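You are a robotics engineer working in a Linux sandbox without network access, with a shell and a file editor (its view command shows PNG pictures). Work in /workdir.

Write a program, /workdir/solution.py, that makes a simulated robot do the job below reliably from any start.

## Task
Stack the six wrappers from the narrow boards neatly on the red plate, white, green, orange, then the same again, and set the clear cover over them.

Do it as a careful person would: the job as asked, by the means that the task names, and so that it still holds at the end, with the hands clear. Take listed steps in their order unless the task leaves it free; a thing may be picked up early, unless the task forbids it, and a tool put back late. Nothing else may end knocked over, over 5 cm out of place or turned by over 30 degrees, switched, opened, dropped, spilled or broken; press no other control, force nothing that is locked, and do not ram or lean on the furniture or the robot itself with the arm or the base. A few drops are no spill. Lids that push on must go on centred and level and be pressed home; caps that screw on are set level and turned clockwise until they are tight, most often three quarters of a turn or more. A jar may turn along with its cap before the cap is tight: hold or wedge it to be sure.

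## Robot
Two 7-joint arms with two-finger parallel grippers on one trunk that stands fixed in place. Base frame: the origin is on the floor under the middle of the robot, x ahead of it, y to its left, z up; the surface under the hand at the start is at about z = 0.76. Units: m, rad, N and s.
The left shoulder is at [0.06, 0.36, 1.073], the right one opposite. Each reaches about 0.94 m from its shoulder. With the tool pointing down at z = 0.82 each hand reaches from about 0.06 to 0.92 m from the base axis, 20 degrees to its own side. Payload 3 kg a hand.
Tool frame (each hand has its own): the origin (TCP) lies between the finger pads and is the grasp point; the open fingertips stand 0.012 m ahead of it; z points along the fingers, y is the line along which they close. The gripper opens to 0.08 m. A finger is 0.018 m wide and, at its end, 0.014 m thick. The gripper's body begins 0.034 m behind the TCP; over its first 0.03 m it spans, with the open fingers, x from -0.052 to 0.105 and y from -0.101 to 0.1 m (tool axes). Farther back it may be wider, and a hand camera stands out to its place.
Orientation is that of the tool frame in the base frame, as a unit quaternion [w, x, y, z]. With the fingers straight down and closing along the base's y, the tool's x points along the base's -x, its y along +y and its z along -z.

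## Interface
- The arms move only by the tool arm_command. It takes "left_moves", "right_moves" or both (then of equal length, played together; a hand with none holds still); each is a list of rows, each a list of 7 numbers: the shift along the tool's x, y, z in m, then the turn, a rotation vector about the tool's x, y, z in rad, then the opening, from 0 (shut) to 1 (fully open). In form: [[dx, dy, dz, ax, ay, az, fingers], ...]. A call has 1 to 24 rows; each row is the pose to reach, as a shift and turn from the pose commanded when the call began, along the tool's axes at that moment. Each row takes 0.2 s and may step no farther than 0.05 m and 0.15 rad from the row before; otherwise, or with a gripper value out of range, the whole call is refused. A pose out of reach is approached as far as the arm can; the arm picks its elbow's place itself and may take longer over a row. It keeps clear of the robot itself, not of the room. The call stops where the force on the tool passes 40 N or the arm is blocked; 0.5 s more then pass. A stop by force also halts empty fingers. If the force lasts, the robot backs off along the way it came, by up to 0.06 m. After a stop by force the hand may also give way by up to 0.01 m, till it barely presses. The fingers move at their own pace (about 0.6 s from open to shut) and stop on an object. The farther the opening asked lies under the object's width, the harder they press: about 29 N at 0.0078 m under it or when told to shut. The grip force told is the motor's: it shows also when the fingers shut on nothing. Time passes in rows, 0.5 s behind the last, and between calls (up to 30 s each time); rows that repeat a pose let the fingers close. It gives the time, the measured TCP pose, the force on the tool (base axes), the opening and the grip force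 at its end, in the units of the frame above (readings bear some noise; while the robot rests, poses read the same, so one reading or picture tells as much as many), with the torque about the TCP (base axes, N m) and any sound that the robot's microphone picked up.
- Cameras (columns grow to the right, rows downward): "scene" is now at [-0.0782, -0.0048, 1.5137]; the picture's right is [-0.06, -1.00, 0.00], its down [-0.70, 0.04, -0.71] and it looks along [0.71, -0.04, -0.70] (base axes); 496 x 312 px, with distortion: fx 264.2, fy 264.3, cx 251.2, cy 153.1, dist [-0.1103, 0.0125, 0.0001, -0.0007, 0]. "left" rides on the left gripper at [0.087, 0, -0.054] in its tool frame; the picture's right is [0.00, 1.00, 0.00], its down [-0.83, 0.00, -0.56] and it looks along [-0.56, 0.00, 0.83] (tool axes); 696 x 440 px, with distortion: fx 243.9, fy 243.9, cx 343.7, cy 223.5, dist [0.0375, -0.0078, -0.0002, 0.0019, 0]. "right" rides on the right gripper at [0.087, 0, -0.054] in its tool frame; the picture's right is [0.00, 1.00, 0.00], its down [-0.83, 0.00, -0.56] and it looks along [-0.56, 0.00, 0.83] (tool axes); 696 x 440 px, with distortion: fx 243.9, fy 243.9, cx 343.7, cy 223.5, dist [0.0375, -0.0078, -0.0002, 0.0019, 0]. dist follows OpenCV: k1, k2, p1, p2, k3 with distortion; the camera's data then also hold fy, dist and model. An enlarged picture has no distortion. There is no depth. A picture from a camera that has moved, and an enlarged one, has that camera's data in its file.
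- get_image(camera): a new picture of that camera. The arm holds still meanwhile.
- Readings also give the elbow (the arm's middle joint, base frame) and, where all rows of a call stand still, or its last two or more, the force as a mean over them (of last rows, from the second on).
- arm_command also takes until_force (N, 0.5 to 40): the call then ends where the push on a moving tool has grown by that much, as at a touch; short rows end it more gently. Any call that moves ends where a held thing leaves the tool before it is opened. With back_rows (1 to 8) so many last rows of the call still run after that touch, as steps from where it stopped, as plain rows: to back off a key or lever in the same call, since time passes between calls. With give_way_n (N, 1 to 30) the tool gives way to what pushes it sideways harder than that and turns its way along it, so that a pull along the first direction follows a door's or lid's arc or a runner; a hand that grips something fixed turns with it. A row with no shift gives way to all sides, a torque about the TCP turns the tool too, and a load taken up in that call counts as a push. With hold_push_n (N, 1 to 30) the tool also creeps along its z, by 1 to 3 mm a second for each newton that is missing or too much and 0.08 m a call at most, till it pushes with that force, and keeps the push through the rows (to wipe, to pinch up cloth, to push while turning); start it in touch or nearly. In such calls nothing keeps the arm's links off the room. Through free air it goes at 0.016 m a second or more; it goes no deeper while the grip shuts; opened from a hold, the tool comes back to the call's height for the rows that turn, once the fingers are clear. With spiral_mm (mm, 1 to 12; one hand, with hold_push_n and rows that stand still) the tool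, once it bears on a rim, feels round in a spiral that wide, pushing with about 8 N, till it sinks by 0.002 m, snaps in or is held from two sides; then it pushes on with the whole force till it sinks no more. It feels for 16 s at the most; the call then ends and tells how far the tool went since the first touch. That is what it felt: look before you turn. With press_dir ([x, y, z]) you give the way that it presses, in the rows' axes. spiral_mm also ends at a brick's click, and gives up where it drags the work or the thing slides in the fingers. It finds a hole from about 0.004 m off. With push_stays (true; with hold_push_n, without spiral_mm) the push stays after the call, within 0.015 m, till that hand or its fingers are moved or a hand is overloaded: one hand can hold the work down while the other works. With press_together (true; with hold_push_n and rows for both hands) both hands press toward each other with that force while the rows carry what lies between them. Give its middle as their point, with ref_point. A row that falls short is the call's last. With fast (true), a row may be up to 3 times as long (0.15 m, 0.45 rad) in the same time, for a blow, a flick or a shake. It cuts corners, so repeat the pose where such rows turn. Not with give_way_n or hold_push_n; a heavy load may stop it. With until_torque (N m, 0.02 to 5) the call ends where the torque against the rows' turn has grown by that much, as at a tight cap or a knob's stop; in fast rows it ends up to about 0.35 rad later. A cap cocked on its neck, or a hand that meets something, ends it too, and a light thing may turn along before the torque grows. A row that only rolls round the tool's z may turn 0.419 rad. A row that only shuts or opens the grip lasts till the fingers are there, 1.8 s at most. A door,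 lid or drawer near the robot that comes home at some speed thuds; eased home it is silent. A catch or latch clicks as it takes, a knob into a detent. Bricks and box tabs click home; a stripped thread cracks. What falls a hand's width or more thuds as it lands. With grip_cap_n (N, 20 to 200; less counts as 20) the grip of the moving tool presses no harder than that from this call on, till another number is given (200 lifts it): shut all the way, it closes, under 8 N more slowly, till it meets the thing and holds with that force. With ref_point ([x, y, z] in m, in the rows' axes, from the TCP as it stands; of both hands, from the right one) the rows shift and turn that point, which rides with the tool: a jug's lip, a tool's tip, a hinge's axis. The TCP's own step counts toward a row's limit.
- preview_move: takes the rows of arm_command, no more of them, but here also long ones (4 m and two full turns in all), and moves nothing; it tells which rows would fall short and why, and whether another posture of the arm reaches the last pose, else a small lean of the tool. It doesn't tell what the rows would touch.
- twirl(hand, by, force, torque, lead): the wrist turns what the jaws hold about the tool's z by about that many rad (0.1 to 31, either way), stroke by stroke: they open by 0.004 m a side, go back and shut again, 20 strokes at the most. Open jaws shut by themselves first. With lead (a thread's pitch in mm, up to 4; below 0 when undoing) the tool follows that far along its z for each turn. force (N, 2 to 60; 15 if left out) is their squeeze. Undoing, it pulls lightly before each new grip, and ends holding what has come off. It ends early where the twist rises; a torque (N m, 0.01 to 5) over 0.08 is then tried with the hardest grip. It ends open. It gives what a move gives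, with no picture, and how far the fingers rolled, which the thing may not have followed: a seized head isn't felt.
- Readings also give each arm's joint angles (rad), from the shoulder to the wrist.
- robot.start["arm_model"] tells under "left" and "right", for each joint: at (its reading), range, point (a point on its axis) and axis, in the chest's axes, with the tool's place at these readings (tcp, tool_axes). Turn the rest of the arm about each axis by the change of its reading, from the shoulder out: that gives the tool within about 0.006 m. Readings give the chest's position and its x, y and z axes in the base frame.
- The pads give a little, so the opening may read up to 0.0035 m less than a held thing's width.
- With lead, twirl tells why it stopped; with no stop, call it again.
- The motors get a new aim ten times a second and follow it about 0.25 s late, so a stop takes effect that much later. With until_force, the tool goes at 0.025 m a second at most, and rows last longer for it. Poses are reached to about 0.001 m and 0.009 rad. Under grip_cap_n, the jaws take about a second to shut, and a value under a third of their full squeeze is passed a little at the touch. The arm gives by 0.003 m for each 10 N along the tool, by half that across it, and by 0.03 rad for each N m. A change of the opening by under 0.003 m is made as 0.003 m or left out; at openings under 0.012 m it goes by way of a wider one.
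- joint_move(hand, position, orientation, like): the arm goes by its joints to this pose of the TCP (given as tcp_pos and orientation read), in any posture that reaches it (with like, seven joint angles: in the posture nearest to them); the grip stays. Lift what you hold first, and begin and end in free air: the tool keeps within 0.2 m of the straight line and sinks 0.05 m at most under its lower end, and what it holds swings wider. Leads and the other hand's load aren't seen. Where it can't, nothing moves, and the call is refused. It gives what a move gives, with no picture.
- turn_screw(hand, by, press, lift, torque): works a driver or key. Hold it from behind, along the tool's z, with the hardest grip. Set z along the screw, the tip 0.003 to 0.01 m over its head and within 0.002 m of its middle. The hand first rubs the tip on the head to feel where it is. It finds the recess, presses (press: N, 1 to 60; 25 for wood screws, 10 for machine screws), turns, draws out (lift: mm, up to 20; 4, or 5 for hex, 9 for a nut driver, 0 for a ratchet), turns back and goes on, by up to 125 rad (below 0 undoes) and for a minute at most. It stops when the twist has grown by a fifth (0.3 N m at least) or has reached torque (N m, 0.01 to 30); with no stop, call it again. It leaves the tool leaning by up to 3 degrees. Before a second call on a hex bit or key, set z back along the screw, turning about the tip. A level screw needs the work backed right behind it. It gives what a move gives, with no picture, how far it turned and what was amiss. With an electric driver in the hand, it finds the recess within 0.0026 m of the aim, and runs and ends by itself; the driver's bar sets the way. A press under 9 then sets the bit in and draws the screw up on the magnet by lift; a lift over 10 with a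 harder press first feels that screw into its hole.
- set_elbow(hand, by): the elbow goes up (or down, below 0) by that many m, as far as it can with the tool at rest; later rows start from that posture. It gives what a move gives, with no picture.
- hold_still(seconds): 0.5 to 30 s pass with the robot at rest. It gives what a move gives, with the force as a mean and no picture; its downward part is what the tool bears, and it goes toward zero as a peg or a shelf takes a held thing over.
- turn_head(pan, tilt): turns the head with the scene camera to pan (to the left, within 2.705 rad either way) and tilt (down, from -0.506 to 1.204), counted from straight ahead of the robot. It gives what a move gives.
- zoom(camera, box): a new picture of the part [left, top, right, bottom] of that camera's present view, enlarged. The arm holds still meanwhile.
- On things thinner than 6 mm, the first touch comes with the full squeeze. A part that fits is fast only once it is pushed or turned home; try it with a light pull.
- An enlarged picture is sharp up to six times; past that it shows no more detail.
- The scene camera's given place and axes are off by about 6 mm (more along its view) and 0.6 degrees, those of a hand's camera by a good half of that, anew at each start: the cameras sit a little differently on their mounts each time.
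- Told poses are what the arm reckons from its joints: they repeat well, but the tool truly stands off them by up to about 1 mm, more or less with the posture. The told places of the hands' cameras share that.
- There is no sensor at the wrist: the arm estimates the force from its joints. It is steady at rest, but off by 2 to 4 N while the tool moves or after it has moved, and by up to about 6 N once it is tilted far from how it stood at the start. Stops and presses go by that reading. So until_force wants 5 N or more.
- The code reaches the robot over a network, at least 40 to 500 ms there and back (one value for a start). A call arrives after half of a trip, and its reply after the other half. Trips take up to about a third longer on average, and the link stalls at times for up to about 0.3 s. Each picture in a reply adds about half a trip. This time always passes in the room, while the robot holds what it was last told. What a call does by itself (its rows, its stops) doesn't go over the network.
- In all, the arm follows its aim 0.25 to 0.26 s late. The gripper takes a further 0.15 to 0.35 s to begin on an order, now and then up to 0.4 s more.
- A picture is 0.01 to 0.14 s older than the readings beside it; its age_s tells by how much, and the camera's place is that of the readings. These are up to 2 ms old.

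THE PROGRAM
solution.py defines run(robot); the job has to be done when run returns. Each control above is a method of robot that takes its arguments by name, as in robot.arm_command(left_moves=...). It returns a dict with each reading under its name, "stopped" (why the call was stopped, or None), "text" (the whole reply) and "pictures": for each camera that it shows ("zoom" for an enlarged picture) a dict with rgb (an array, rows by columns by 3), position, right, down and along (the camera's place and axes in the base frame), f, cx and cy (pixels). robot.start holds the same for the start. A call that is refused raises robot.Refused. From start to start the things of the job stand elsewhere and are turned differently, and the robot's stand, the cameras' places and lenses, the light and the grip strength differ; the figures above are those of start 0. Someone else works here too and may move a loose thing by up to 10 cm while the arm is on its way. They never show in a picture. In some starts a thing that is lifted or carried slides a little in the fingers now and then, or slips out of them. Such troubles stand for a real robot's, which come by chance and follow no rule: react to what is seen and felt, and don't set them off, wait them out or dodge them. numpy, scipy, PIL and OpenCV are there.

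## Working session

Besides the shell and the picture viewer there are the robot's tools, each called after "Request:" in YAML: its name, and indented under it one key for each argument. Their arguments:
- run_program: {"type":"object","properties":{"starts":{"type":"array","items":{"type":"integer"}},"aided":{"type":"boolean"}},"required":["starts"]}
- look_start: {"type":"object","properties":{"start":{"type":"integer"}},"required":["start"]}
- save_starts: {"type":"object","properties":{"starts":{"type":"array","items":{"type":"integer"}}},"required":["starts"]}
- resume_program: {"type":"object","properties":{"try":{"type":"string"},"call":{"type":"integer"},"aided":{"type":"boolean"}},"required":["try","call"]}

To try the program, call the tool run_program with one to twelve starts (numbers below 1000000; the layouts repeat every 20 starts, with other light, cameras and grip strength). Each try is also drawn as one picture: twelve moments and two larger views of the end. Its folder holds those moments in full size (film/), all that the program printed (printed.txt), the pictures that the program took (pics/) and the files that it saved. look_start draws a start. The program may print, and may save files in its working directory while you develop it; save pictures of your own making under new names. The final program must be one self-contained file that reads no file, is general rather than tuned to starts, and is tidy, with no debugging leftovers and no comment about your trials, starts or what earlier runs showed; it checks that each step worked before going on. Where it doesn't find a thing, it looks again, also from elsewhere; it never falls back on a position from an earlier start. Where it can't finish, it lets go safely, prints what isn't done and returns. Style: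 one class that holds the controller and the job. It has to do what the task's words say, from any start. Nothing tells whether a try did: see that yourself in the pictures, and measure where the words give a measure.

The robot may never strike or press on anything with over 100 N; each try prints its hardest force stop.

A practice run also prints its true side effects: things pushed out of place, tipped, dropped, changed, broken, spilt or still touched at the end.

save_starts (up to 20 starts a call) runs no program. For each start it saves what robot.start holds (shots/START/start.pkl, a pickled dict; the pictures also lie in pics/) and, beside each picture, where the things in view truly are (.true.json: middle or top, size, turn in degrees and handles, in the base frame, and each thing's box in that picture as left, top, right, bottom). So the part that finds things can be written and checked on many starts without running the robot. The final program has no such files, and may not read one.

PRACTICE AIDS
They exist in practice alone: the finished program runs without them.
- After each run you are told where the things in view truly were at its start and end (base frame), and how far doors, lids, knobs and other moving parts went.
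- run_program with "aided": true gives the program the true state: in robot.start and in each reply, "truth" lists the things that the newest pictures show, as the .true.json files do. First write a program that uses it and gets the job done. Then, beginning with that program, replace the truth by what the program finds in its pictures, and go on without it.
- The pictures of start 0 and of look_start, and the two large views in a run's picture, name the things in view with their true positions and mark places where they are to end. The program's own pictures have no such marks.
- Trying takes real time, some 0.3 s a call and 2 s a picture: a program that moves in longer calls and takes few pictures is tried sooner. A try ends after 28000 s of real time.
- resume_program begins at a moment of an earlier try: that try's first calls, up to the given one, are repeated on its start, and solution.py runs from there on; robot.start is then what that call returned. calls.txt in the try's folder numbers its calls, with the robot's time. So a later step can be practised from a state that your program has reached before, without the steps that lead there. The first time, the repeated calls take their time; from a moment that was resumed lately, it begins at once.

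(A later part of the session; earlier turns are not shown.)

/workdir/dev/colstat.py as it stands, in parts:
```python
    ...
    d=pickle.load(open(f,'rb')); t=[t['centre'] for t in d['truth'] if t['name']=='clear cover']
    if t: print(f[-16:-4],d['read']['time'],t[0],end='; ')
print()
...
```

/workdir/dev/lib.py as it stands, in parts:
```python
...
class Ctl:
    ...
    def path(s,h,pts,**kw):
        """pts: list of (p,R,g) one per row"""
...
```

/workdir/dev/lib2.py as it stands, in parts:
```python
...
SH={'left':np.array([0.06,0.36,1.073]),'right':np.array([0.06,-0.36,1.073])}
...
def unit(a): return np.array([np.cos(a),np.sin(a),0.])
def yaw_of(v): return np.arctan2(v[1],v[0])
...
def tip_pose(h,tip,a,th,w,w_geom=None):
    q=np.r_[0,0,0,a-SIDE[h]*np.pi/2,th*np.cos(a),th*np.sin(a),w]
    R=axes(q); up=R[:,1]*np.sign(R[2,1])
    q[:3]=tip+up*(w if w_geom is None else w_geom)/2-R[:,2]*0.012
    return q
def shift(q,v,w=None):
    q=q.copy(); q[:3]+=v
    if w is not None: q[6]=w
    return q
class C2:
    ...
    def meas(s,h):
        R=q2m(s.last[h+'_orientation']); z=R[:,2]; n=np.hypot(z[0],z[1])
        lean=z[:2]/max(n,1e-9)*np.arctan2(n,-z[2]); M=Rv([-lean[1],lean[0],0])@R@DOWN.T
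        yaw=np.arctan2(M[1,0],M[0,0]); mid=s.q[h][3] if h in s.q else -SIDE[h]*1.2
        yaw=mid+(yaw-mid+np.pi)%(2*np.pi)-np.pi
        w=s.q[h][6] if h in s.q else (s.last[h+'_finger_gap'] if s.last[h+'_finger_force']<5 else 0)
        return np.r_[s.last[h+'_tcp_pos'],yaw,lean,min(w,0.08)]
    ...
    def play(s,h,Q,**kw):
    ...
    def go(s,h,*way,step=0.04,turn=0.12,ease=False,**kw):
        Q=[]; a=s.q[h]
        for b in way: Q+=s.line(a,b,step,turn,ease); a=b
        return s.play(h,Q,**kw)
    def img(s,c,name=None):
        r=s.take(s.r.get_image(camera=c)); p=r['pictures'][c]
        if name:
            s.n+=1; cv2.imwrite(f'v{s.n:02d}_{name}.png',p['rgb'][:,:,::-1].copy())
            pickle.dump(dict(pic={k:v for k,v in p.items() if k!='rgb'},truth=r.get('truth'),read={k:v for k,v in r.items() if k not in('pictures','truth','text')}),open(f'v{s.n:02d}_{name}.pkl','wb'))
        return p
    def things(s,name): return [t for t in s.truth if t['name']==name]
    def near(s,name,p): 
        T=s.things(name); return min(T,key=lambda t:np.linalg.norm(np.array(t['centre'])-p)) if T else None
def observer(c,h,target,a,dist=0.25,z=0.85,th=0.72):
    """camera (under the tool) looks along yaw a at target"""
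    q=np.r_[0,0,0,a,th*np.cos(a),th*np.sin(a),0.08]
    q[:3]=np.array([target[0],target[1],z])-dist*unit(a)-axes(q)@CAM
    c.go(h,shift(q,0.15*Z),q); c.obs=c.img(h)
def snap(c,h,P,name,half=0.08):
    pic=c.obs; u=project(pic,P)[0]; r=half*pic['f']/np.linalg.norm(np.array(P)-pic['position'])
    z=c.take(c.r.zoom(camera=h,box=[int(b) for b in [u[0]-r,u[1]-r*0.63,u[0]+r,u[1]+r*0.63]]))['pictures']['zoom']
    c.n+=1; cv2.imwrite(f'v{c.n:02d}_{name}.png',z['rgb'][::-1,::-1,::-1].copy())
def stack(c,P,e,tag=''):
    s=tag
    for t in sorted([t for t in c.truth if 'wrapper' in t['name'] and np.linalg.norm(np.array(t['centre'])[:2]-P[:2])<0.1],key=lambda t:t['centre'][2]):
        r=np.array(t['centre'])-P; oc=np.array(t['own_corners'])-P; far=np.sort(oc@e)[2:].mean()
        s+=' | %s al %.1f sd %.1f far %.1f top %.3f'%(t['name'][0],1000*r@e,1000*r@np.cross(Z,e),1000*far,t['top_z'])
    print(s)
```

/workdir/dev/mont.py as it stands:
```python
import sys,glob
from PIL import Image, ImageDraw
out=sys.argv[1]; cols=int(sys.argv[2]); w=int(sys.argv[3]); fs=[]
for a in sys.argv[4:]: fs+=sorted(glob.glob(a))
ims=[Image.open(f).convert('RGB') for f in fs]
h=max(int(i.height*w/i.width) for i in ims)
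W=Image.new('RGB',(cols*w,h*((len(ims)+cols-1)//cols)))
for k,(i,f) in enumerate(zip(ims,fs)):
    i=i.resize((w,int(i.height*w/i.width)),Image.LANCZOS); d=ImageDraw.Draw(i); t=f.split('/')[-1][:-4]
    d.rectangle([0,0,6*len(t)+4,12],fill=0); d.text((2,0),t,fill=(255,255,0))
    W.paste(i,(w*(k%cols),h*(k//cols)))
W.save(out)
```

View /tmp/m.png

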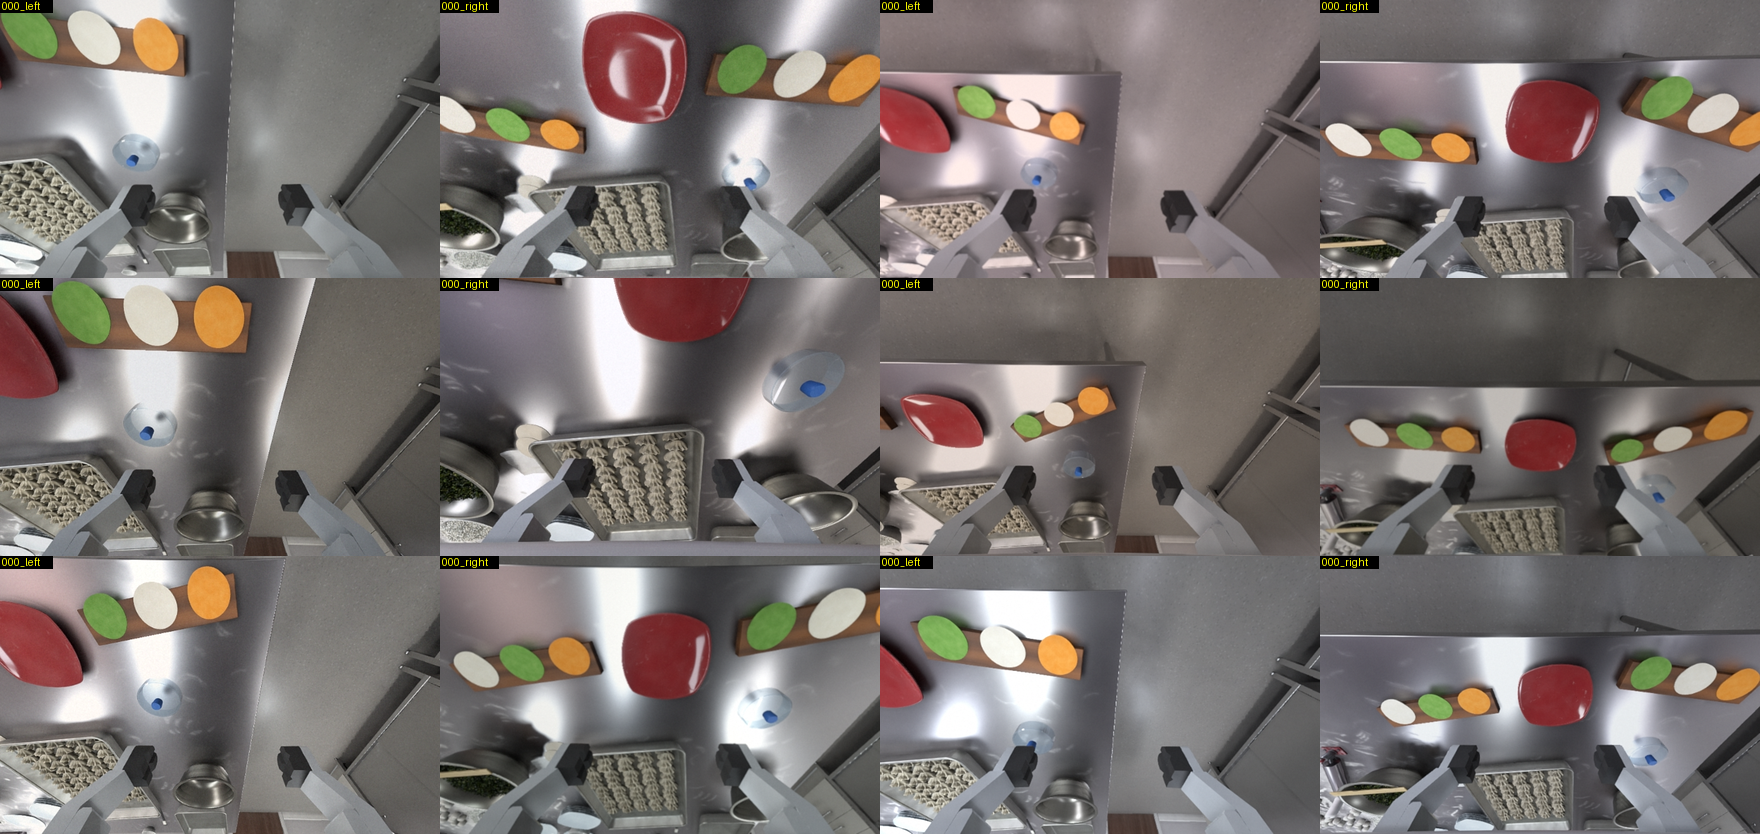

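```bash
cd /workdir; sed -i "s/d\['read'\]\['time'\],//" dev/colstat.py; python3 dev/colstat.py; python3 -c "
import pickle; d=pickle.load(open('/workdir/runs/008_start19/v02_0_hover.pkl','rb')); print(d['read'].keys()); print(d['pic'])"; grep -c . runs/008_start19/calls.txt; cut -c1-100 runs/008_start19/calls.txt | sed -n '1,6p;78,90p'
```

```text
19/v01_scene [0.769, 0.207, 0.788]; /v02_0_hover [0.769, 0.207, 0.788]; 9/v03_0_over [0.769, 0.207, 0.788]; 9/v04_0_held [0.769, 0.207, 0.788]; 9/v05_0_laid [0.769, 0.207, 0.788]; /v06_1_hover [0.769, 0.207, 0.788]; 9/v07_1_over [0.769, 0.207, 0.788]; 9/v08_1_held [0.769, 0.207, 0.788]; 9/v09_1_laid [0.769, 0.207, 0.788]; /v10_2_hover [0.769, 0.207, 0.788]; 9/v11_2_over [0.769, 0.207, 0.788]; 9/v12_2_held [0.769, 0.207, 0.788]; 9/v13_2_laid [0.769, 0.207, 0.788]; /v14_3_hover [0.769, 0.207, 0.788]; 9/v15_3_over [0.769, 0.207, 0.788]; 9/v16_3_held [0.769, 0.207, 0.788]; 9/v17_3_laid [0.769, 0.207, 0.788]; /v18_4_hover [0.769, 0.207, 0.788]; 9/v19_4_over [0.769, 0.207, 0.788]; 9/v20_4_held [0.769, 0.207, 0.788]; 9/v21_4_laid [0.769, 0.207, 0.788]; /v22_5_hover [0.769, 0.207, 0.788]; 9/v23_5_over [0.769, 0.207, 0.788]; 9/v24_5_held [0.769, 0.207, 0.788]; 9/v25_5_laid [0.769, 0.207, 0.788]; _cover_hover [0.738, 0.153, 0.788]; v27_cover_at [0.738, 0.153, 0.788]; v28_cover_up [0.737, 0.152, 0.84]; 9_cover_over [0.749, -0.214, 0.84]; 0_cover_down [0.749, -0.214, 0.797]; 31_cover_end [0.749, -0.214, 0.797]; rt19/v32_end [0.749, -0.214, 0.797]; 
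board     112 [0.23 0.24 0.29 0.34 0.35] [0.18 0.19 0.25 0.34 0.36] [ 86.   97.  122.5 170.  183. ]
board_s   80 [-0.29  0.11  0.3   0.34  0.37] [0.12 0.2  0.28 0.52 0.65] [ 89.   100.95 122.5  181.2  228.  ]
cast      60 [-0.08 -0.01  0.03  0.09  0.11] [-0.05 -0.03  0.01  0.07  0.13] [ 79.67  89.8  113.33 133.1  137.67]
green     56 [-0.38 -0.36 -0.33 -0.3  -0.29] [0.61 0.61 0.68 0.72 0.74] [114.   137.75 162.   201.25 219.  ]
green_s   40 [-0.35 -0.34 -0.32 -0.3  -0.29] [0.64 0.65 0.68 0.7  0.73] [124.   135.9  166.5  201.45 229.  ]
knob      24 [-0.54 -0.53 -0.44 -0.37 -0.33] [-0.55 -0.52 -0.47 -0.43 -0.41] [ 99.   138.45 170.5  202.55 205.  ]
knob_s    20 [-0.52 -0.51 -0.41 -0.18 -0.17] [-0.52 -0.5  -0.45 -0.22 -0.21] [ 95.    95.95 130.5  168.7  182.  ]
orange    48 [0.11 0.22 0.35 0.39 0.4 ] [0.42 0.55 0.78 0.85 0.88] [180.   189.35 233.   255.   255.  ]
orange_s  40 [0.17 0.29 0.37 0.39 0.42] [0.66 0.7  0.81 0.86 0.87] [204.   207.85 233.5  255.   255.  ]
plate     33 [0.78 0.85 1.01 1.08 1.09] [-0.09 -0.09 -0.05 -0.02 -0.01] [106.  114.6 139.  173.8 184. ]
plate_s   20 [1.02 1.03 1.07 1.12 1.13] [-0.09 -0.08 -0.05 -0.03 -0.02] [107.   112.7  135.   158.05 159.  ]
white     52 [-0.05 -0.04 -0.01  0.01  0.01] [-0.06  0.01  0.05  0.08  0.09] [179.   190.85 229.   255.   255.  ]
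white_s   40 [-0.03 -0.03  0.    0.02  0.02] [-0.04  0.01  0.06  0.08  0.08] [199.  206.7 235.  255.  255. ]
dict_keys(['stopped', 'taken'])
{'position': array([0.5096, 0.0562, 0.933 ]), 'right': array([-0.8283,  0.1794, -0.5308]), 'down': array([-0.1177,  0.8705,  0.4778]), 'along': array([ 0.5478,  0.4583, -0.7   ]), 'f': 243.9, 'cx': 343.7, 'cy': 223.5, 'fy': 243.9, 'dist': array([ 0.0375, -0.0078, -0.0002,  0.0019,  0.    ]), 'model': 'radial', 'age_s': 0.101}
99
1 4.0 s arm_command
2 8.2 s arm_command
3 8.7 s get_image
4 13.8 s arm_command
5 14.3 s get_image
6 16.3 s arm_command
78 179.3 s arm_command
79 179.7 s get_image
80 183.3 s arm_command
81 183.7 s get_image
82 188.2 s arm_command
83 193.9 s arm_command
84 194.4 s get_image
85 196.9 s arm_command
86 197.4 s get_image
87 200.2 s arm_command
88 201.8 s arm_command
89 202.3 s get_image
90 206.2 s arm_command
```

```bash
cd /workdir; cp solution.py dev/aided_full.py; cat > solution.py <<'EOF'
import sys; sys.path.insert(0,'/workdir/dev')
from lib2 import *
rad=np.radians
def run(robot):
    c=C2(robot); h='right'
    P=np.array([0.642,-0.111,0.768]); W=np.array([0.6435,-0.110,0.768])
    b=yaw_of(P-SH[h]); e=unit(b)
    c.q[h][3]=b+np.pi/2
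    observer(c,'left',P,b-np.pi/2,dist=0.25)
    V=P+0.03*Z-0.02*e
    w=0.022; th=rad(4)
    def at(z,ww=w): return tip_pose(h,np.r_[(W-0.041*e)[:2],z],b,th,ww,w)
    c.go(h,at(0.85),at(0.776)); c.st=None
    r=c.go(h,at(0.764),step=0.002,until_force=5); print(c.meas(h),c.last[h+'_contact_force'])
    snap(c,'left',V,'down',0.06)
    q=c.q[h]
    c.play(h,[shift(q,0,0.012)]*3); snap(c,'left',V,'half',0.06); stack(c,P,e); print(c.last[h+'_contact_force'])
    c.play(h,[shift(q,0,0.0)]*4); snap(c,'left',V,'shut',0.06); stack(c,P,e); print(c.last[h+'_finger_gap'])
    q=c.q[h]
    c.go(h,shift(q,0.03*Z+0.01*e),step=0.01); snap(c,'left',V,'up',0.06)
    q=tip_pose(h,np.r_[(P+0.04*e)[:2],0.86],b,rad(32),0)
    c.go(h,q,step=0.01); snap(c,'left',P+0.05*Z+0.02*e,'hang',0.09); stack(c,P,e); print(c.last[h+'_finger_gap'],c.things('white wrapper'))
    L=0.064; top=0.768
    def lay(back,z,t,ww=0): return tip_pose(h,np.r_[(P+(0.0355-back)*e)[:2],top+z],b,rad(t),ww,0)
    way=[lay(*w) for w in [(-0.003,L+0.008,32),(0.004,L,32),(0.016,L-0.009,32),(0.028,L-0.018,31),(0.038,L-0.028,29),(0.046,L-0.039,27),(0.053,L-0.048,24)]]
    c.go(h,*way[:4],step=0.008); snap(c,'left',P+0.03*Z,'mid',0.08)
    c.go(h,*way[4:],step=0.008); snap(c,'left',P+0.03*Z,'held',0.08); stack(c,P,e)
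    q=c.q[h]; c.play(h,[shift(q,0,0.02)]*3+[shift(q,-0.004*e+0.003*Z,0.02),shift(q,-0.008*e+0.01*Z,0.02),shift(q,-0.008*e+0.04*Z,0.02),shift(q,0.02*e+0.07*Z,0.03),shift(q,0.03*e+0.10*Z,0.03)])
    snap(c,'left',P+0.02*Z,'laid',0.06); stack(c,P,e); print(c.near('white wrapper',P)); c.img(h,'top')
EOF
```

```text
(no output)
```

Request:
resume_program:
  try: "005_start0"
  call: 17
  aided: true

```text
start 0: the program ran to its end; ended at 55 s after 20 calls; force stops 0; side effects: none; picture: runs/009_start0/film.png
truly, at the start (base frame, m): white wrapper middle [0.553, 0.208, 0.78], its own corners [[0.588, 0.189, 0.781], [0.572, 0.243, 0.781], [0.518, 0.227, 0.78], [0.533, 0.173, 0.78]], 100% lying open; white wrapper middle [0.578, -0.499, 0.78], its own corners [[0.603, -0.532, 0.781], [0.609, -0.475, 0.781], [0.554, -0.468, 0.78], [0.546, -0.523, 0.78]], 100% lying open; green wrapper middle [0.582, 0.108, 0.78], its own corners [[0.618, 0.088, 0.781], [0.601, 0.142, 0.781], [0.546, 0.127, 0.78], [0.563, 0.073, 0.78]], 100% lying open; green wrapper middle [0.592, -0.395, 0.78], its own corners [[0.616, -0.426, 0.781], [0.624, -0.371, 0.781], [0.568, -0.364, 0.78], [0.559, -0.42, 0.78]], 100% lying open; orange wrapper middle [0.523, 0.309, 0.78], its own corners [[0.558, 0.29, 0.781], [0.543, 0.345, 0.781], [0.489, 0.328, 0.78], [0.504, 0.274, 0.78]], 100% lying open; orange wrapper middle [0.606, -0.291, 0.78], its own corners [[0.63, -0.323, 0.781], [0.637, -0.267, 0.781], [0.581, -0.258, 0.78], [0.574, -0.315, 0.78]], 100% lying open; clear cover middle [0.855, 0.136, 0.788], turned -107.0 degrees; red plate middle [0.642, -0.111, 0.77], turned 179.0 degrees; narrow board middle [0.565, 0.212, 0.77], turned -74.0 degrees; narrow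 board middle [0.605, -0.397, 0.77], turned -98.0 degrees
truly, at the end (base frame, m): white wrapper middle [0.651, -0.107, 0.769], its own corners [[0.688, -0.121, 0.769], [0.666, -0.07, 0.769], [0.614, -0.092, 0.769], [0.636, -0.145, 0.769]], 100% lying open; white wrapper middle [0.578, -0.499, 0.78], its own corners [[0.603, -0.532, 0.781], [0.609, -0.475, 0.781], [0.554, -0.468, 0.78], [0.546, -0.523, 0.78]], 100% lying open; green wrapper middle [0.582, 0.108, 0.78], its own corners [[0.618, 0.088, 0.781], [0.601, 0.142, 0.781], [0.546, 0.127, 0.78], [0.563, 0.073, 0.78]], 100% lying open; green wrapper middle [0.592, -0.395, 0.78], its own corners [[0.616, -0.426, 0.781], [0.624, -0.371, 0.781], [0.568, -0.364, 0.78], [0.559, -0.42, 0.78]], 100% lying open; orange wrapper middle [0.523, 0.309, 0.78], its own corners [[0.558, 0.29, 0.781], [0.543, 0.345, 0.781], [0.489, 0.328, 0.78], [0.504, 0.274, 0.78]], 100% lying open; orange wrapper middle [0.606, -0.291, 0.78], its own corners [[0.63, -0.323, 0.781], [0.637, -0.267, 0.781], [0.581, -0.258, 0.78], [0.574, -0.315, 0.78]], 100% lying open; clear cover middle [0.855, 0.136, 0.788], turned -107.0 degrees; red plate middle [0.643, -0.11, 0.77], turned 179.0 degrees; narrow board middle [0.565, 0.212, 0.77], turned -74.0 degrees; dumpling middle [0.906, -0.083, 0.772]; narrow board middle [0.605, -0.397, 0.77], turned -98.0 degrees; dumpling middle [0.942, -0.073, 0.772]; dumpling middle [0.978, -0.077, 0.773]; dumpling middle [0.991, -0.147, 0.774]; dumpling middle [1.015, -0.067, 0.773]; dumpling middle [1.005, -0.217, 0.773]
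!! right stopped in row 7 (right hand): the force on the tool changed by as much as was asked; the commanded pose now lies on the row's line, as far along as the tool got err [-0.0002  0.0008  0.0057 -0.0012  0.0006  0.0017  0.    ] [-0.164, 0.724, 0.548, 1.997, -0.71, 0.539, -1.098] ["stopped in row 7 (right hand): the force on the tool changed by as much as was asked; the commanded pose now lies on the row's line, as far along as the tool got"]
[ 0.6149 -0.1213  0.7824  1.9739  0.0648  0.0291  0.022 ] [-0.5, 0.0, 1.9]
 | w al 5.8 sd 0.8 far 33.8 top 0.769
[0.8, 0.2, 0.1]
 | w al 9.8 sd 0.1 far 38.3 top 0.769
0.0
 | w al 9.8 sd 0.1 far 38.3 top 0.769
0.0 [{'name': 'white wrapper', 'centre': [0.651, -0.107, 0.769], 'corners': [[0.621, -0.08, 0.769], [0.624, -0.137, 0.769], [0.681, -0.133, 0.769], [0.677, -0.077, 0.769]], 'top_z': 0.769, 'own_corners': [[0.688, -0.121, 0.769], [0.666, -0.07, 0.769], [0.614, -0.092, 0.769], [0.636, -0.145, 0.769]], 'lies_open': 1.0}, {'name': 'white wrapper', 'centre': [0.578, -0.499, 0.78], 'corners': [[0.542, -0.517, 0.779], [0.603, -0.532, 0.781], [0.609, -0.475, 0.781], [0.554, -0.468, 0.78]], 'top_z': 0.781, 'own_corners': [[0.603, -0.532, 0.781], [0.609, -0.475, 0.781], [0.554, -0.468, 0.78], [0.546, -0.523, 0.78]], 'lies_open': 1.0}]
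 | w al 9.8 sd 0.1 far 38.3 top 0.769
 | w al 9.8 sd 0.1 far 38.3 top 0.769
{'name': 'white wrapper', 'centre': [0.651, -0.107, 0.769], 'corners': [[0.621, -0.08, 0.769], [0.624, -0.137, 0.769], [0.681, -0.133, 0.769], [0.677, -0.077, 0.769]], 'top_z': 0.769, 'own_corners': [[0.688, -0.121, 0.769], [0.666, -0.07, 0.769], [0.614, -0.092, 0.769], [0.636, -0.145, 0.769]], 'lies_open': 1.0}
```

```bash
cd /workdir; python3 dev/mont.py /tmp/m.png 5 360 "$(ls -d runs/* | tail -1)/v*png"; ls -d runs/* | tail -1
```

```text
runs/009_start0
```

View /tmp/m.png

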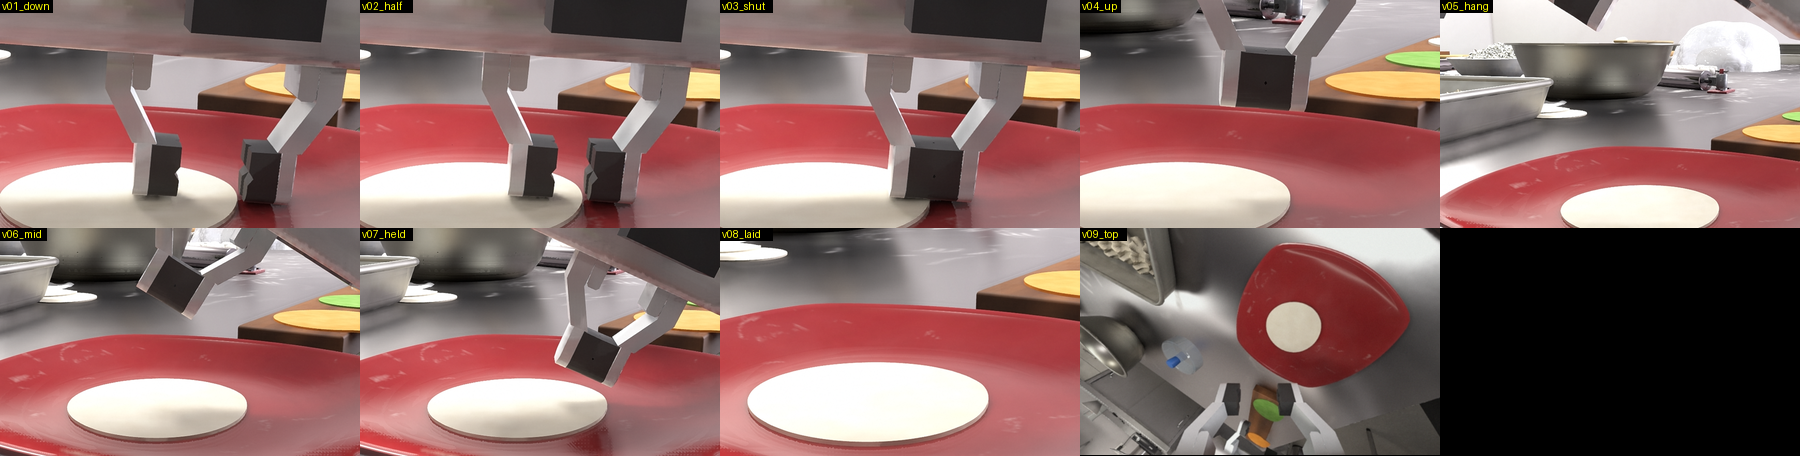

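```bash
cd /workdir; python3 - <<'EOF'
s=open('solution.py').read()
s=s.replace("w=0.022; th=rad(4)","w=0.022; th=rad(0.01)")
s=s.replace("return tip_pose(h,np.r_[(W-0.041*e)[:2],z],b,th,ww,w)","return tip_pose(h,np.r_[(W-0.020*e)[:2],z],b,th,ww,0)")
s=s.replace("""    c.play(h,[shift(q,0,0.012)]*3); snap""","""    c.play(h,[shift(q,0,w)]*3+[shift(q,0,0.012)]*3,hold_push_n=3); c.q[h][:3]=c.meas(h)[:3]; q=c.q[h]; print(c.last['text'][-300:],q); snap""")
s=s.replace("c.play(h,[shift(q,0,0.0)]*4);","c.play(h,[shift(q,0,0.0)]*4,hold_push_n=3); c.q[h][:3]=c.meas(h)[:3];")
s=s.replace("; print(c.last[h+'_finger_gap'],c.things('white wrapper'))","; print(c.last[h+'_finger_gap'],c.near('white wrapper',P),q)").replace("L=0.064","L=0.054")
open('solution.py','w').write(s)
EOF
```

```text
(no output)
```

Request:
resume_program:
  try: "005_start0"
  call: 17
  aided: true

```text
start 0: the program ran to its end; ended at 56 s after 20 calls; force stops 0; side effects: none; picture: runs/010_start0/film.png
truly, at the start (base frame, m): white wrapper middle [0.553, 0.208, 0.78], its own corners [[0.588, 0.189, 0.781], [0.572, 0.243, 0.781], [0.518, 0.227, 0.78], [0.533, 0.173, 0.78]], 100% lying open; white wrapper middle [0.578, -0.499, 0.78], its own corners [[0.603, -0.532, 0.781], [0.609, -0.475, 0.781], [0.554, -0.468, 0.78], [0.546, -0.523, 0.78]], 100% lying open; green wrapper middle [0.582, 0.108, 0.78], its own corners [[0.618, 0.088, 0.781], [0.601, 0.142, 0.781], [0.546, 0.127, 0.78], [0.563, 0.073, 0.78]], 100% lying open; green wrapper middle [0.592, -0.395, 0.78], its own corners [[0.616, -0.426, 0.781], [0.624, -0.371, 0.781], [0.568, -0.364, 0.78], [0.559, -0.42, 0.78]], 100% lying open; orange wrapper middle [0.523, 0.309, 0.78], its own corners [[0.558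, 0.29, 0.781], [0.543, 0.345, 0.781], [0.489, 0.328, 0.78], [0.504, 0.274, 0.78]], 100% lying open; orange wrapper middle [0.606, -0.291, 0.78], its own corners [[0.63, -0.323, 0.781], [0.637, -0.267, 0.781], [0.581, -0.258, 0.78], [0.574, -0.315, 0.78]], 100% lying open; clear cover middle [0.855, 0.136, 0.788], turned -107.0 degrees; red plate middle [0.642, -0.111, 0.77], turned 179.0 degrees; narrow board middle [0.565, 0.212, 0.77], turned -74.0 degrees; narrow board middle [0.605, -0.397, 0.77], turned -98.0 degrees
truly, at the end (base frame, m): white wrapper middle [0.632, -0.111, 0.769], its own corners [[0.67, -0.122, 0.769], [0.643, -0.072, 0.769], [0.594, -0.099, 0.769], [0.62, -0.15, 0.769]], 100% lying open; white wrapper middle [0.578, -0.499, 0.78], its own corners [[0.603, -0.532, 0.781], [0.609, -0.475, 0.781], [0.554, -0.468, 0.78], [0.546, -0.523, 0.78]], 100% lying open; green wrapper middle [0.582, 0.108, 0.78], its own corners [[0.618, 0.088, 0.781], [0.601, 0.142, 0.781], [0.546, 0.127, 0.78], [0.563, 0.073, 0.78]], 100% lying open; green wrapper middle [0.592, -0.395, 0.78], its own corners [[0.616, -0.426, 0.781], [0.624, -0.371, 0.781], [0.568, -0.364, 0.78], [0.559, -0.42, 0.78]], 100% lying open; orange wrapper middle [0.523, 0.309, 0.78], its own corners [[0.558, 0.29, 0.781], [0.543, 0.345, 0.781], [0.489, 0.328, 0.78], [0.504, 0.274, 0.78]], 100% lying open; orange wrapper middle [0.606, -0.291, 0.78], its own corners [[0.63, -0.323, 0.781], [0.637, -0.267, 0.781], [0.581, -0.258, 0.78], [0.574, -0.315, 0.78]], 100% lying open; clear cover middle [0.855, 0.136, 0.788], turned -107.0 degrees; red plate middle [0.642, -0.111, 0.77], turned 179.0 degrees; narrow board middle [0.565, 0.212, 0.77], turned -74.0 degrees; dumpling middle [0.906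, -0.083, 0.772]; narrow board middle [0.605, -0.397, 0.77], turned -98.0 degrees; dumpling middle [0.942, -0.073, 0.772]; dumpling middle [0.978, -0.077, 0.773]; dumpling middle [0.991, -0.147, 0.774]; dumpling middle [1.015, -0.067, 0.773]; dumpling middle [1.005, -0.217, 0.773]
!! right stopped in row 6 (right hand): the force on the tool changed by as much as was asked; the commanded pose now lies on the row's line, as far along as the tool got err [ 0.0007  0.0007  0.0061  0.0016  0.0043 -0.0006  0.    ] [-0.159, 0.768, 0.571, 1.908, -0.661, 0.66, -1.152] ["stopped in row 6 (right hand): the force on the tool changed by as much as was asked; the commanded pose now lies on the row's line, as far along as the tool got"]
[ 0.6258 -0.1172  0.7821  1.9767  0.0044 -0.0005  0.022 ] [-0.5, 0.3, 0.0]
: [-0.157, 0.768, 0.571, 1.908, -0.663, 0.658, -1.15]
right_elbow: [0.3329, -0.358, 1.2519]
right joints allow a turn about the tool's z of: [4.189, -2.793]
chest position: [0.0001, 0.0001, 1.0729]
chest axes: [[1.0, 0.0, 0.0001], [0.0, 1.0, 0.0], [-0.0001, 0.0, 1.0]]
head pan, tilt: [-0.056, 0.775] [ 0.6259 -0.1169  0.782   1.9767  0.0044 -0.0005  0.012 ]
 | w al 4.3 sd 2.5 far 32.0 top 0.769
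[-0.9, -1.2, 2.8]
 | w al 3.4 sd 2.9 far 29.7 top 0.769
0.0
 | w al 10.1 sd 3.3 far 37.9 top 0.769
0.0 {'name': 'white wrapper', 'centre': [0.65, -0.104, 0.769], 'corners': [[0.617, -0.08, 0.769], [0.626, -0.136, 0.769], [0.682, -0.127, 0.769], [0.673, -0.072, 0.769]], 'top_z': 0.769, 'own_corners': [[0.688, -0.115, 0.769], [0.661, -0.066, 0.769], [0.612, -0.093, 0.769], [0.639, -0.143, 0.769]], 'lies_open': 1.0} [ 0.6729 -0.0978  0.8702  1.9751  0.5135  0.2197  0.    ]
 | w al 7.4 sd 4.5 far 35.2 top 0.769
 | w al -9.2 sd 3.9 far 18.8 top 0.769
{'name': 'white wrapper', 'centre': [0.632, -0.111, 0.769], 'corners': [[0.594, -0.099, 0.769], [0.627, -0.151, 0.769], [0.67, -0.122, 0.769], [0.636, -0.071, 0.769]], 'top_z': 0.769, 'own_corners': [[0.67, -0.122, 0.769], [0.643, -0.072, 0.769], [0.594, -0.099, 0.769], [0.62, -0.15, 0.769]], 'lies_open': 1.0}
```

```bash
cd /workdir; python3 dev/mont.py /tmp/m.png 5 360 "$(ls -d runs/* | tail -1)/v*png"; ls -d runs/* | tail -1
```

```text
runs/010_start0
```

View /tmp/m.png

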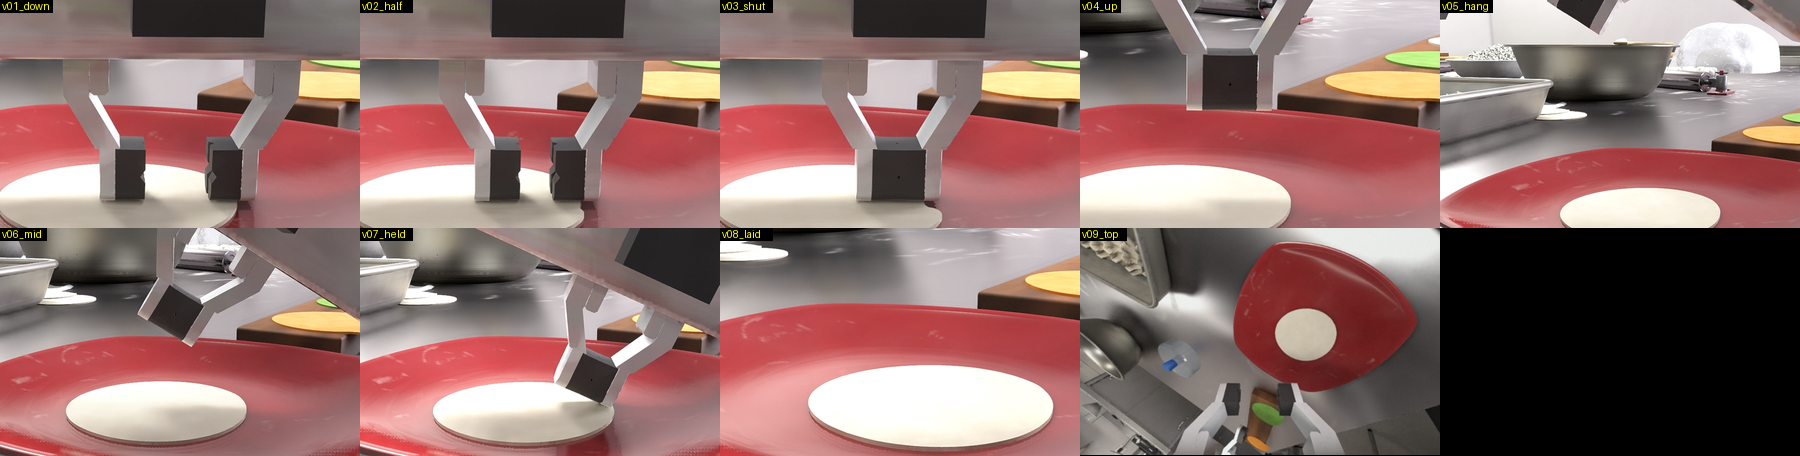

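```bash
cd /workdir; cat > solution.py <<'EOF'
import sys; sys.path.insert(0,'/workdir/dev')
from lib2 import *
rad=np.radians
def run(robot):
    c=C2(robot); h='right'
    P=np.array([0.642,-0.111,0.768])
    b=yaw_of(P-SH[h]); e=unit(b)
    c.q[h][3]=b+np.pi/2
    observer(c,'left',P,b-np.pi/2,dist=0.25)
    V=P+0.02*Z
    for w,push in [(0.05,3),(0.05,7),(0.035,12)]:
        c.img('left'); W=np.array(c.near('white wrapper',P)['centre'])
        def at(z,ww=w): return tip_pose(h,np.r_[W[:2],z],b,1e-4,ww,0)
        c.go(h,at(0.82),at(0.776))
        c.go(h,at(0.764),step=0.002,until_force=5)
        q=c.q[h]
        c.play(h,[shift(q,0,w)]*5+[shift(q,0,w*0.7)]*3,hold_push_n=push); c.q[h][:3]=c.meas(h)[:3]; q=c.q[h]; snap(c,'left',V,f'half{w}_{push}',0.06); stack(c,P,e); print(c.last[h+'_contact_force'])
        c.play(h,[shift(q,0,0.0)]*4,hold_push_n=push); c.q[h][:3]=c.meas(h)[:3]; snap(c,'left',V,'shut',0.06); stack(c,P,e); print(c.last[h+'_finger_gap'])
        q=c.q[h]
        c.go(h,shift(q,0.04*Z),step=0.01); snap(c,'left',V+0.01*Z,'up',0.07); print(c.last[h+'_finger_gap'])
        c.go(h,shift(q,0.004*Z),step=0.01); c.play(h,[shift(q,0.004*Z,0.05)]*3); c.go(h,shift(q,0.05*Z,0.05))
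        snap(c,'left',V,'laid',0.06); stack(c,P,e)
EOF
```

```text
(no output)
```

Request:
resume_program:
  try: "005_start0"
  call: 17
  aided: true

```text
start 0: the program ran to its end; ended at 88 s after 41 calls; force stops 0; side effects: none; picture: runs/011_start0/film.png
truly, at the start (base frame, m): white wrapper middle [0.553, 0.208, 0.78], its own corners [[0.588, 0.189, 0.781], [0.572, 0.243, 0.781], [0.518, 0.227, 0.78], [0.533, 0.173, 0.78]], 100% lying open; white wrapper middle [0.578, -0.499, 0.78], its own corners [[0.603, -0.532, 0.781], [0.609, -0.475, 0.781], [0.554, -0.468, 0.78], [0.546, -0.523, 0.78]], 100% lying open; green wrapper middle [0.582, 0.108, 0.78], its own corners [[0.618, 0.088, 0.781], [0.601, 0.142, 0.781], [0.546, 0.127, 0.78], [0.563, 0.073, 0.78]], 100% lying open; green wrapper middle [0.592, -0.395, 0.78], its own corners [[0.616, -0.426, 0.781], [0.624, -0.371, 0.781], [0.568, -0.364, 0.78], [0.559, -0.42, 0.78]], 100% lying open; orange wrapper middle [0.523, 0.309, 0.78], its own corners [[0.558, 0.29, 0.781], [0.543, 0.345, 0.781], [0.489, 0.328, 0.78], [0.504, 0.274, 0.78]], 100% lying open; orange wrapper middle [0.606, -0.291, 0.78], its own corners [[0.63, -0.323, 0.781], [0.637, -0.267, 0.781], [0.581, -0.258, 0.78], [0.574, -0.315, 0.78]], 100% lying open; clear cover middle [0.855, 0.136, 0.788], turned -107.0 degrees; red plate middle [0.642, -0.111, 0.77], turned 179.0 degrees; narrow board middle [0.565, 0.212, 0.77], turned -74.0 degrees; narrow board middle [0.605, -0.397, 0.77], turned -98.0 degrees
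truly, at the end (base frame, m): white wrapper middle [0.658, -0.111, 0.771], its own corners [[0.682, -0.139, 0.769], [0.679, -0.083, 0.769], [0.634, -0.085, 0.769], [0.644, -0.139, 0.77]], 89% lying open; white wrapper middle [0.578, -0.499, 0.78], its own corners [[0.603, -0.532, 0.781], [0.609, -0.475, 0.781], [0.554, -0.468, 0.78], [0.546, -0.523, 0.78]], 100% lying open; green wrapper middle [0.582, 0.108, 0.78], its own corners [[0.618, 0.088, 0.781], [0.601, 0.142, 0.781], [0.546, 0.127, 0.78], [0.563, 0.073, 0.78]], 100% lying open; green wrapper middle [0.592, -0.395, 0.78], its own corners [[0.616, -0.426, 0.781], [0.624, -0.371, 0.781], [0.568, -0.364, 0.78], [0.559, -0.42, 0.78]], 100% lying open; orange wrapper middle [0.523, 0.309, 0.78], its own corners [[0.558, 0.29, 0.781], [0.543, 0.345, 0.781], [0.489, 0.328, 0.78], [0.504, 0.274, 0.78]], 100% lying open; orange wrapper middle [0.606, -0.291, 0.78], its own corners [[0.63, -0.323, 0.781], [0.637, -0.267, 0.781], [0.581, -0.258, 0.78], [0.574, -0.315, 0.78]], 100% lying open; clear cover middle [0.855, 0.136, 0.788], turned -107.0 degrees; red plate middle [0.642, -0.111, 0.77], turned 179.0 degrees; narrow board middle [0.565, 0.212, 0.77], turned -74.0 degrees; narrow board middle [0.605, -0.397, 0.77], turned -98.0 degrees; dumpling middle [0.991, -0.147, 0.774]; dumpling middle [1.015, -0.067, 0.773]; dumpling middle [1.005, -0.217, 0.773]; dumpling middle [1.025, -0.134, 0.772]; dumpling middle [1.039, -0.201, 0.772]; dumpling middle [1.054, -0.065, 0.774]
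!! right stopped in row 6 (right hand): the force on the tool changed by as much as was asked; the commanded pose now lies on the row's line, as far along as the tool got err [ 0.0006  0.0001  0.0063 -0.0001  0.0032 -0.0022  0.    ] [-0.115, 0.799, 0.545, 1.829, -0.628, 0.689, -1.182] ["stopped in row 6 (right hand): the force on the tool changed by as much as was asked; the commanded pose now lies on the row's line, as far along as the tool got"]
 | w al 0.4 sd 0.9 far 26.1 top 0.776
[-1.1, 0.7, 2.3]
 | w al 5.0 sd -1.0 far 21.9 top 0.781
0.0043
0.0043
 | w al 9.6 sd -3.0 far 35.3 top 0.779
!! right stopped in row 5 (right hand): the force on the tool changed by as much as was asked; the commanded pose now lies on the row's line, as far along as the tool got err [-0.0004 -0.0006  0.0062  0.0016 -0.0007  0.0027  0.    ] [-0.108, 0.813, 0.538, 1.798, -0.609, 0.702, -1.206] ["stopped in row 5 (right hand): the force on the tool changed by as much as was asked; the commanded pose now lies on the row's line, as far along as the tool got"]
 | w al 8.3 sd -3.5 far 29.5 top 0.784
[-0.5, -0.5, 3.6]
 | w al 11.8 sd -2.9 far 23.8 top 0.785
0.0031
!! right None err [-0.0003 -0.0009 -0.0039  0.     -0.0039  0.005   0.    ] [-0.14, 0.745, 0.579, 1.819, -0.562, 0.75, -1.236] []
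0.0031
 | w al 8.8 sd -4.9 far 32.2 top 0.785
!! right stopped in row 5 (right hand): the force on the tool changed by as much as was asked; the commanded pose now lies on the row's line, as far along as the tool got err [ 0.      0.0004  0.0062  0.0016  0.0032 -0.0022  0.    ] [-0.096, 0.808, 0.524, 1.799, -0.604, 0.698, -1.21] ["stopped in row 5 (right hand): the force on the tool changed by as much as was asked; the commanded pose now lies on the row's line, as far along as the tool got"]
 | w al 11.0 sd -4.7 far 32.9 top 0.783
[-0.5, -1.4, 12.0]
 | w al 12.9 sd -5.5 far 29.8 top 0.786
0.0039
!! right None err [-0.0019 -0.0003 -0.0066 -0.0028 -0.     -0.      0.    ] [-0.12, 0.74, 0.557, 1.824, -0.565, 0.738, -1.225] []
0.0027
 | w al 14.7 sd -6.3 far 35.4 top 0.782
```

```bash
cd /workdir; python3 dev/mont.py /tmp/m.png 4 360 "$(ls -d runs/* | tail -1)/v*png"; ls -d runs/* | tail -1
```

```text
runs/011_start0
```

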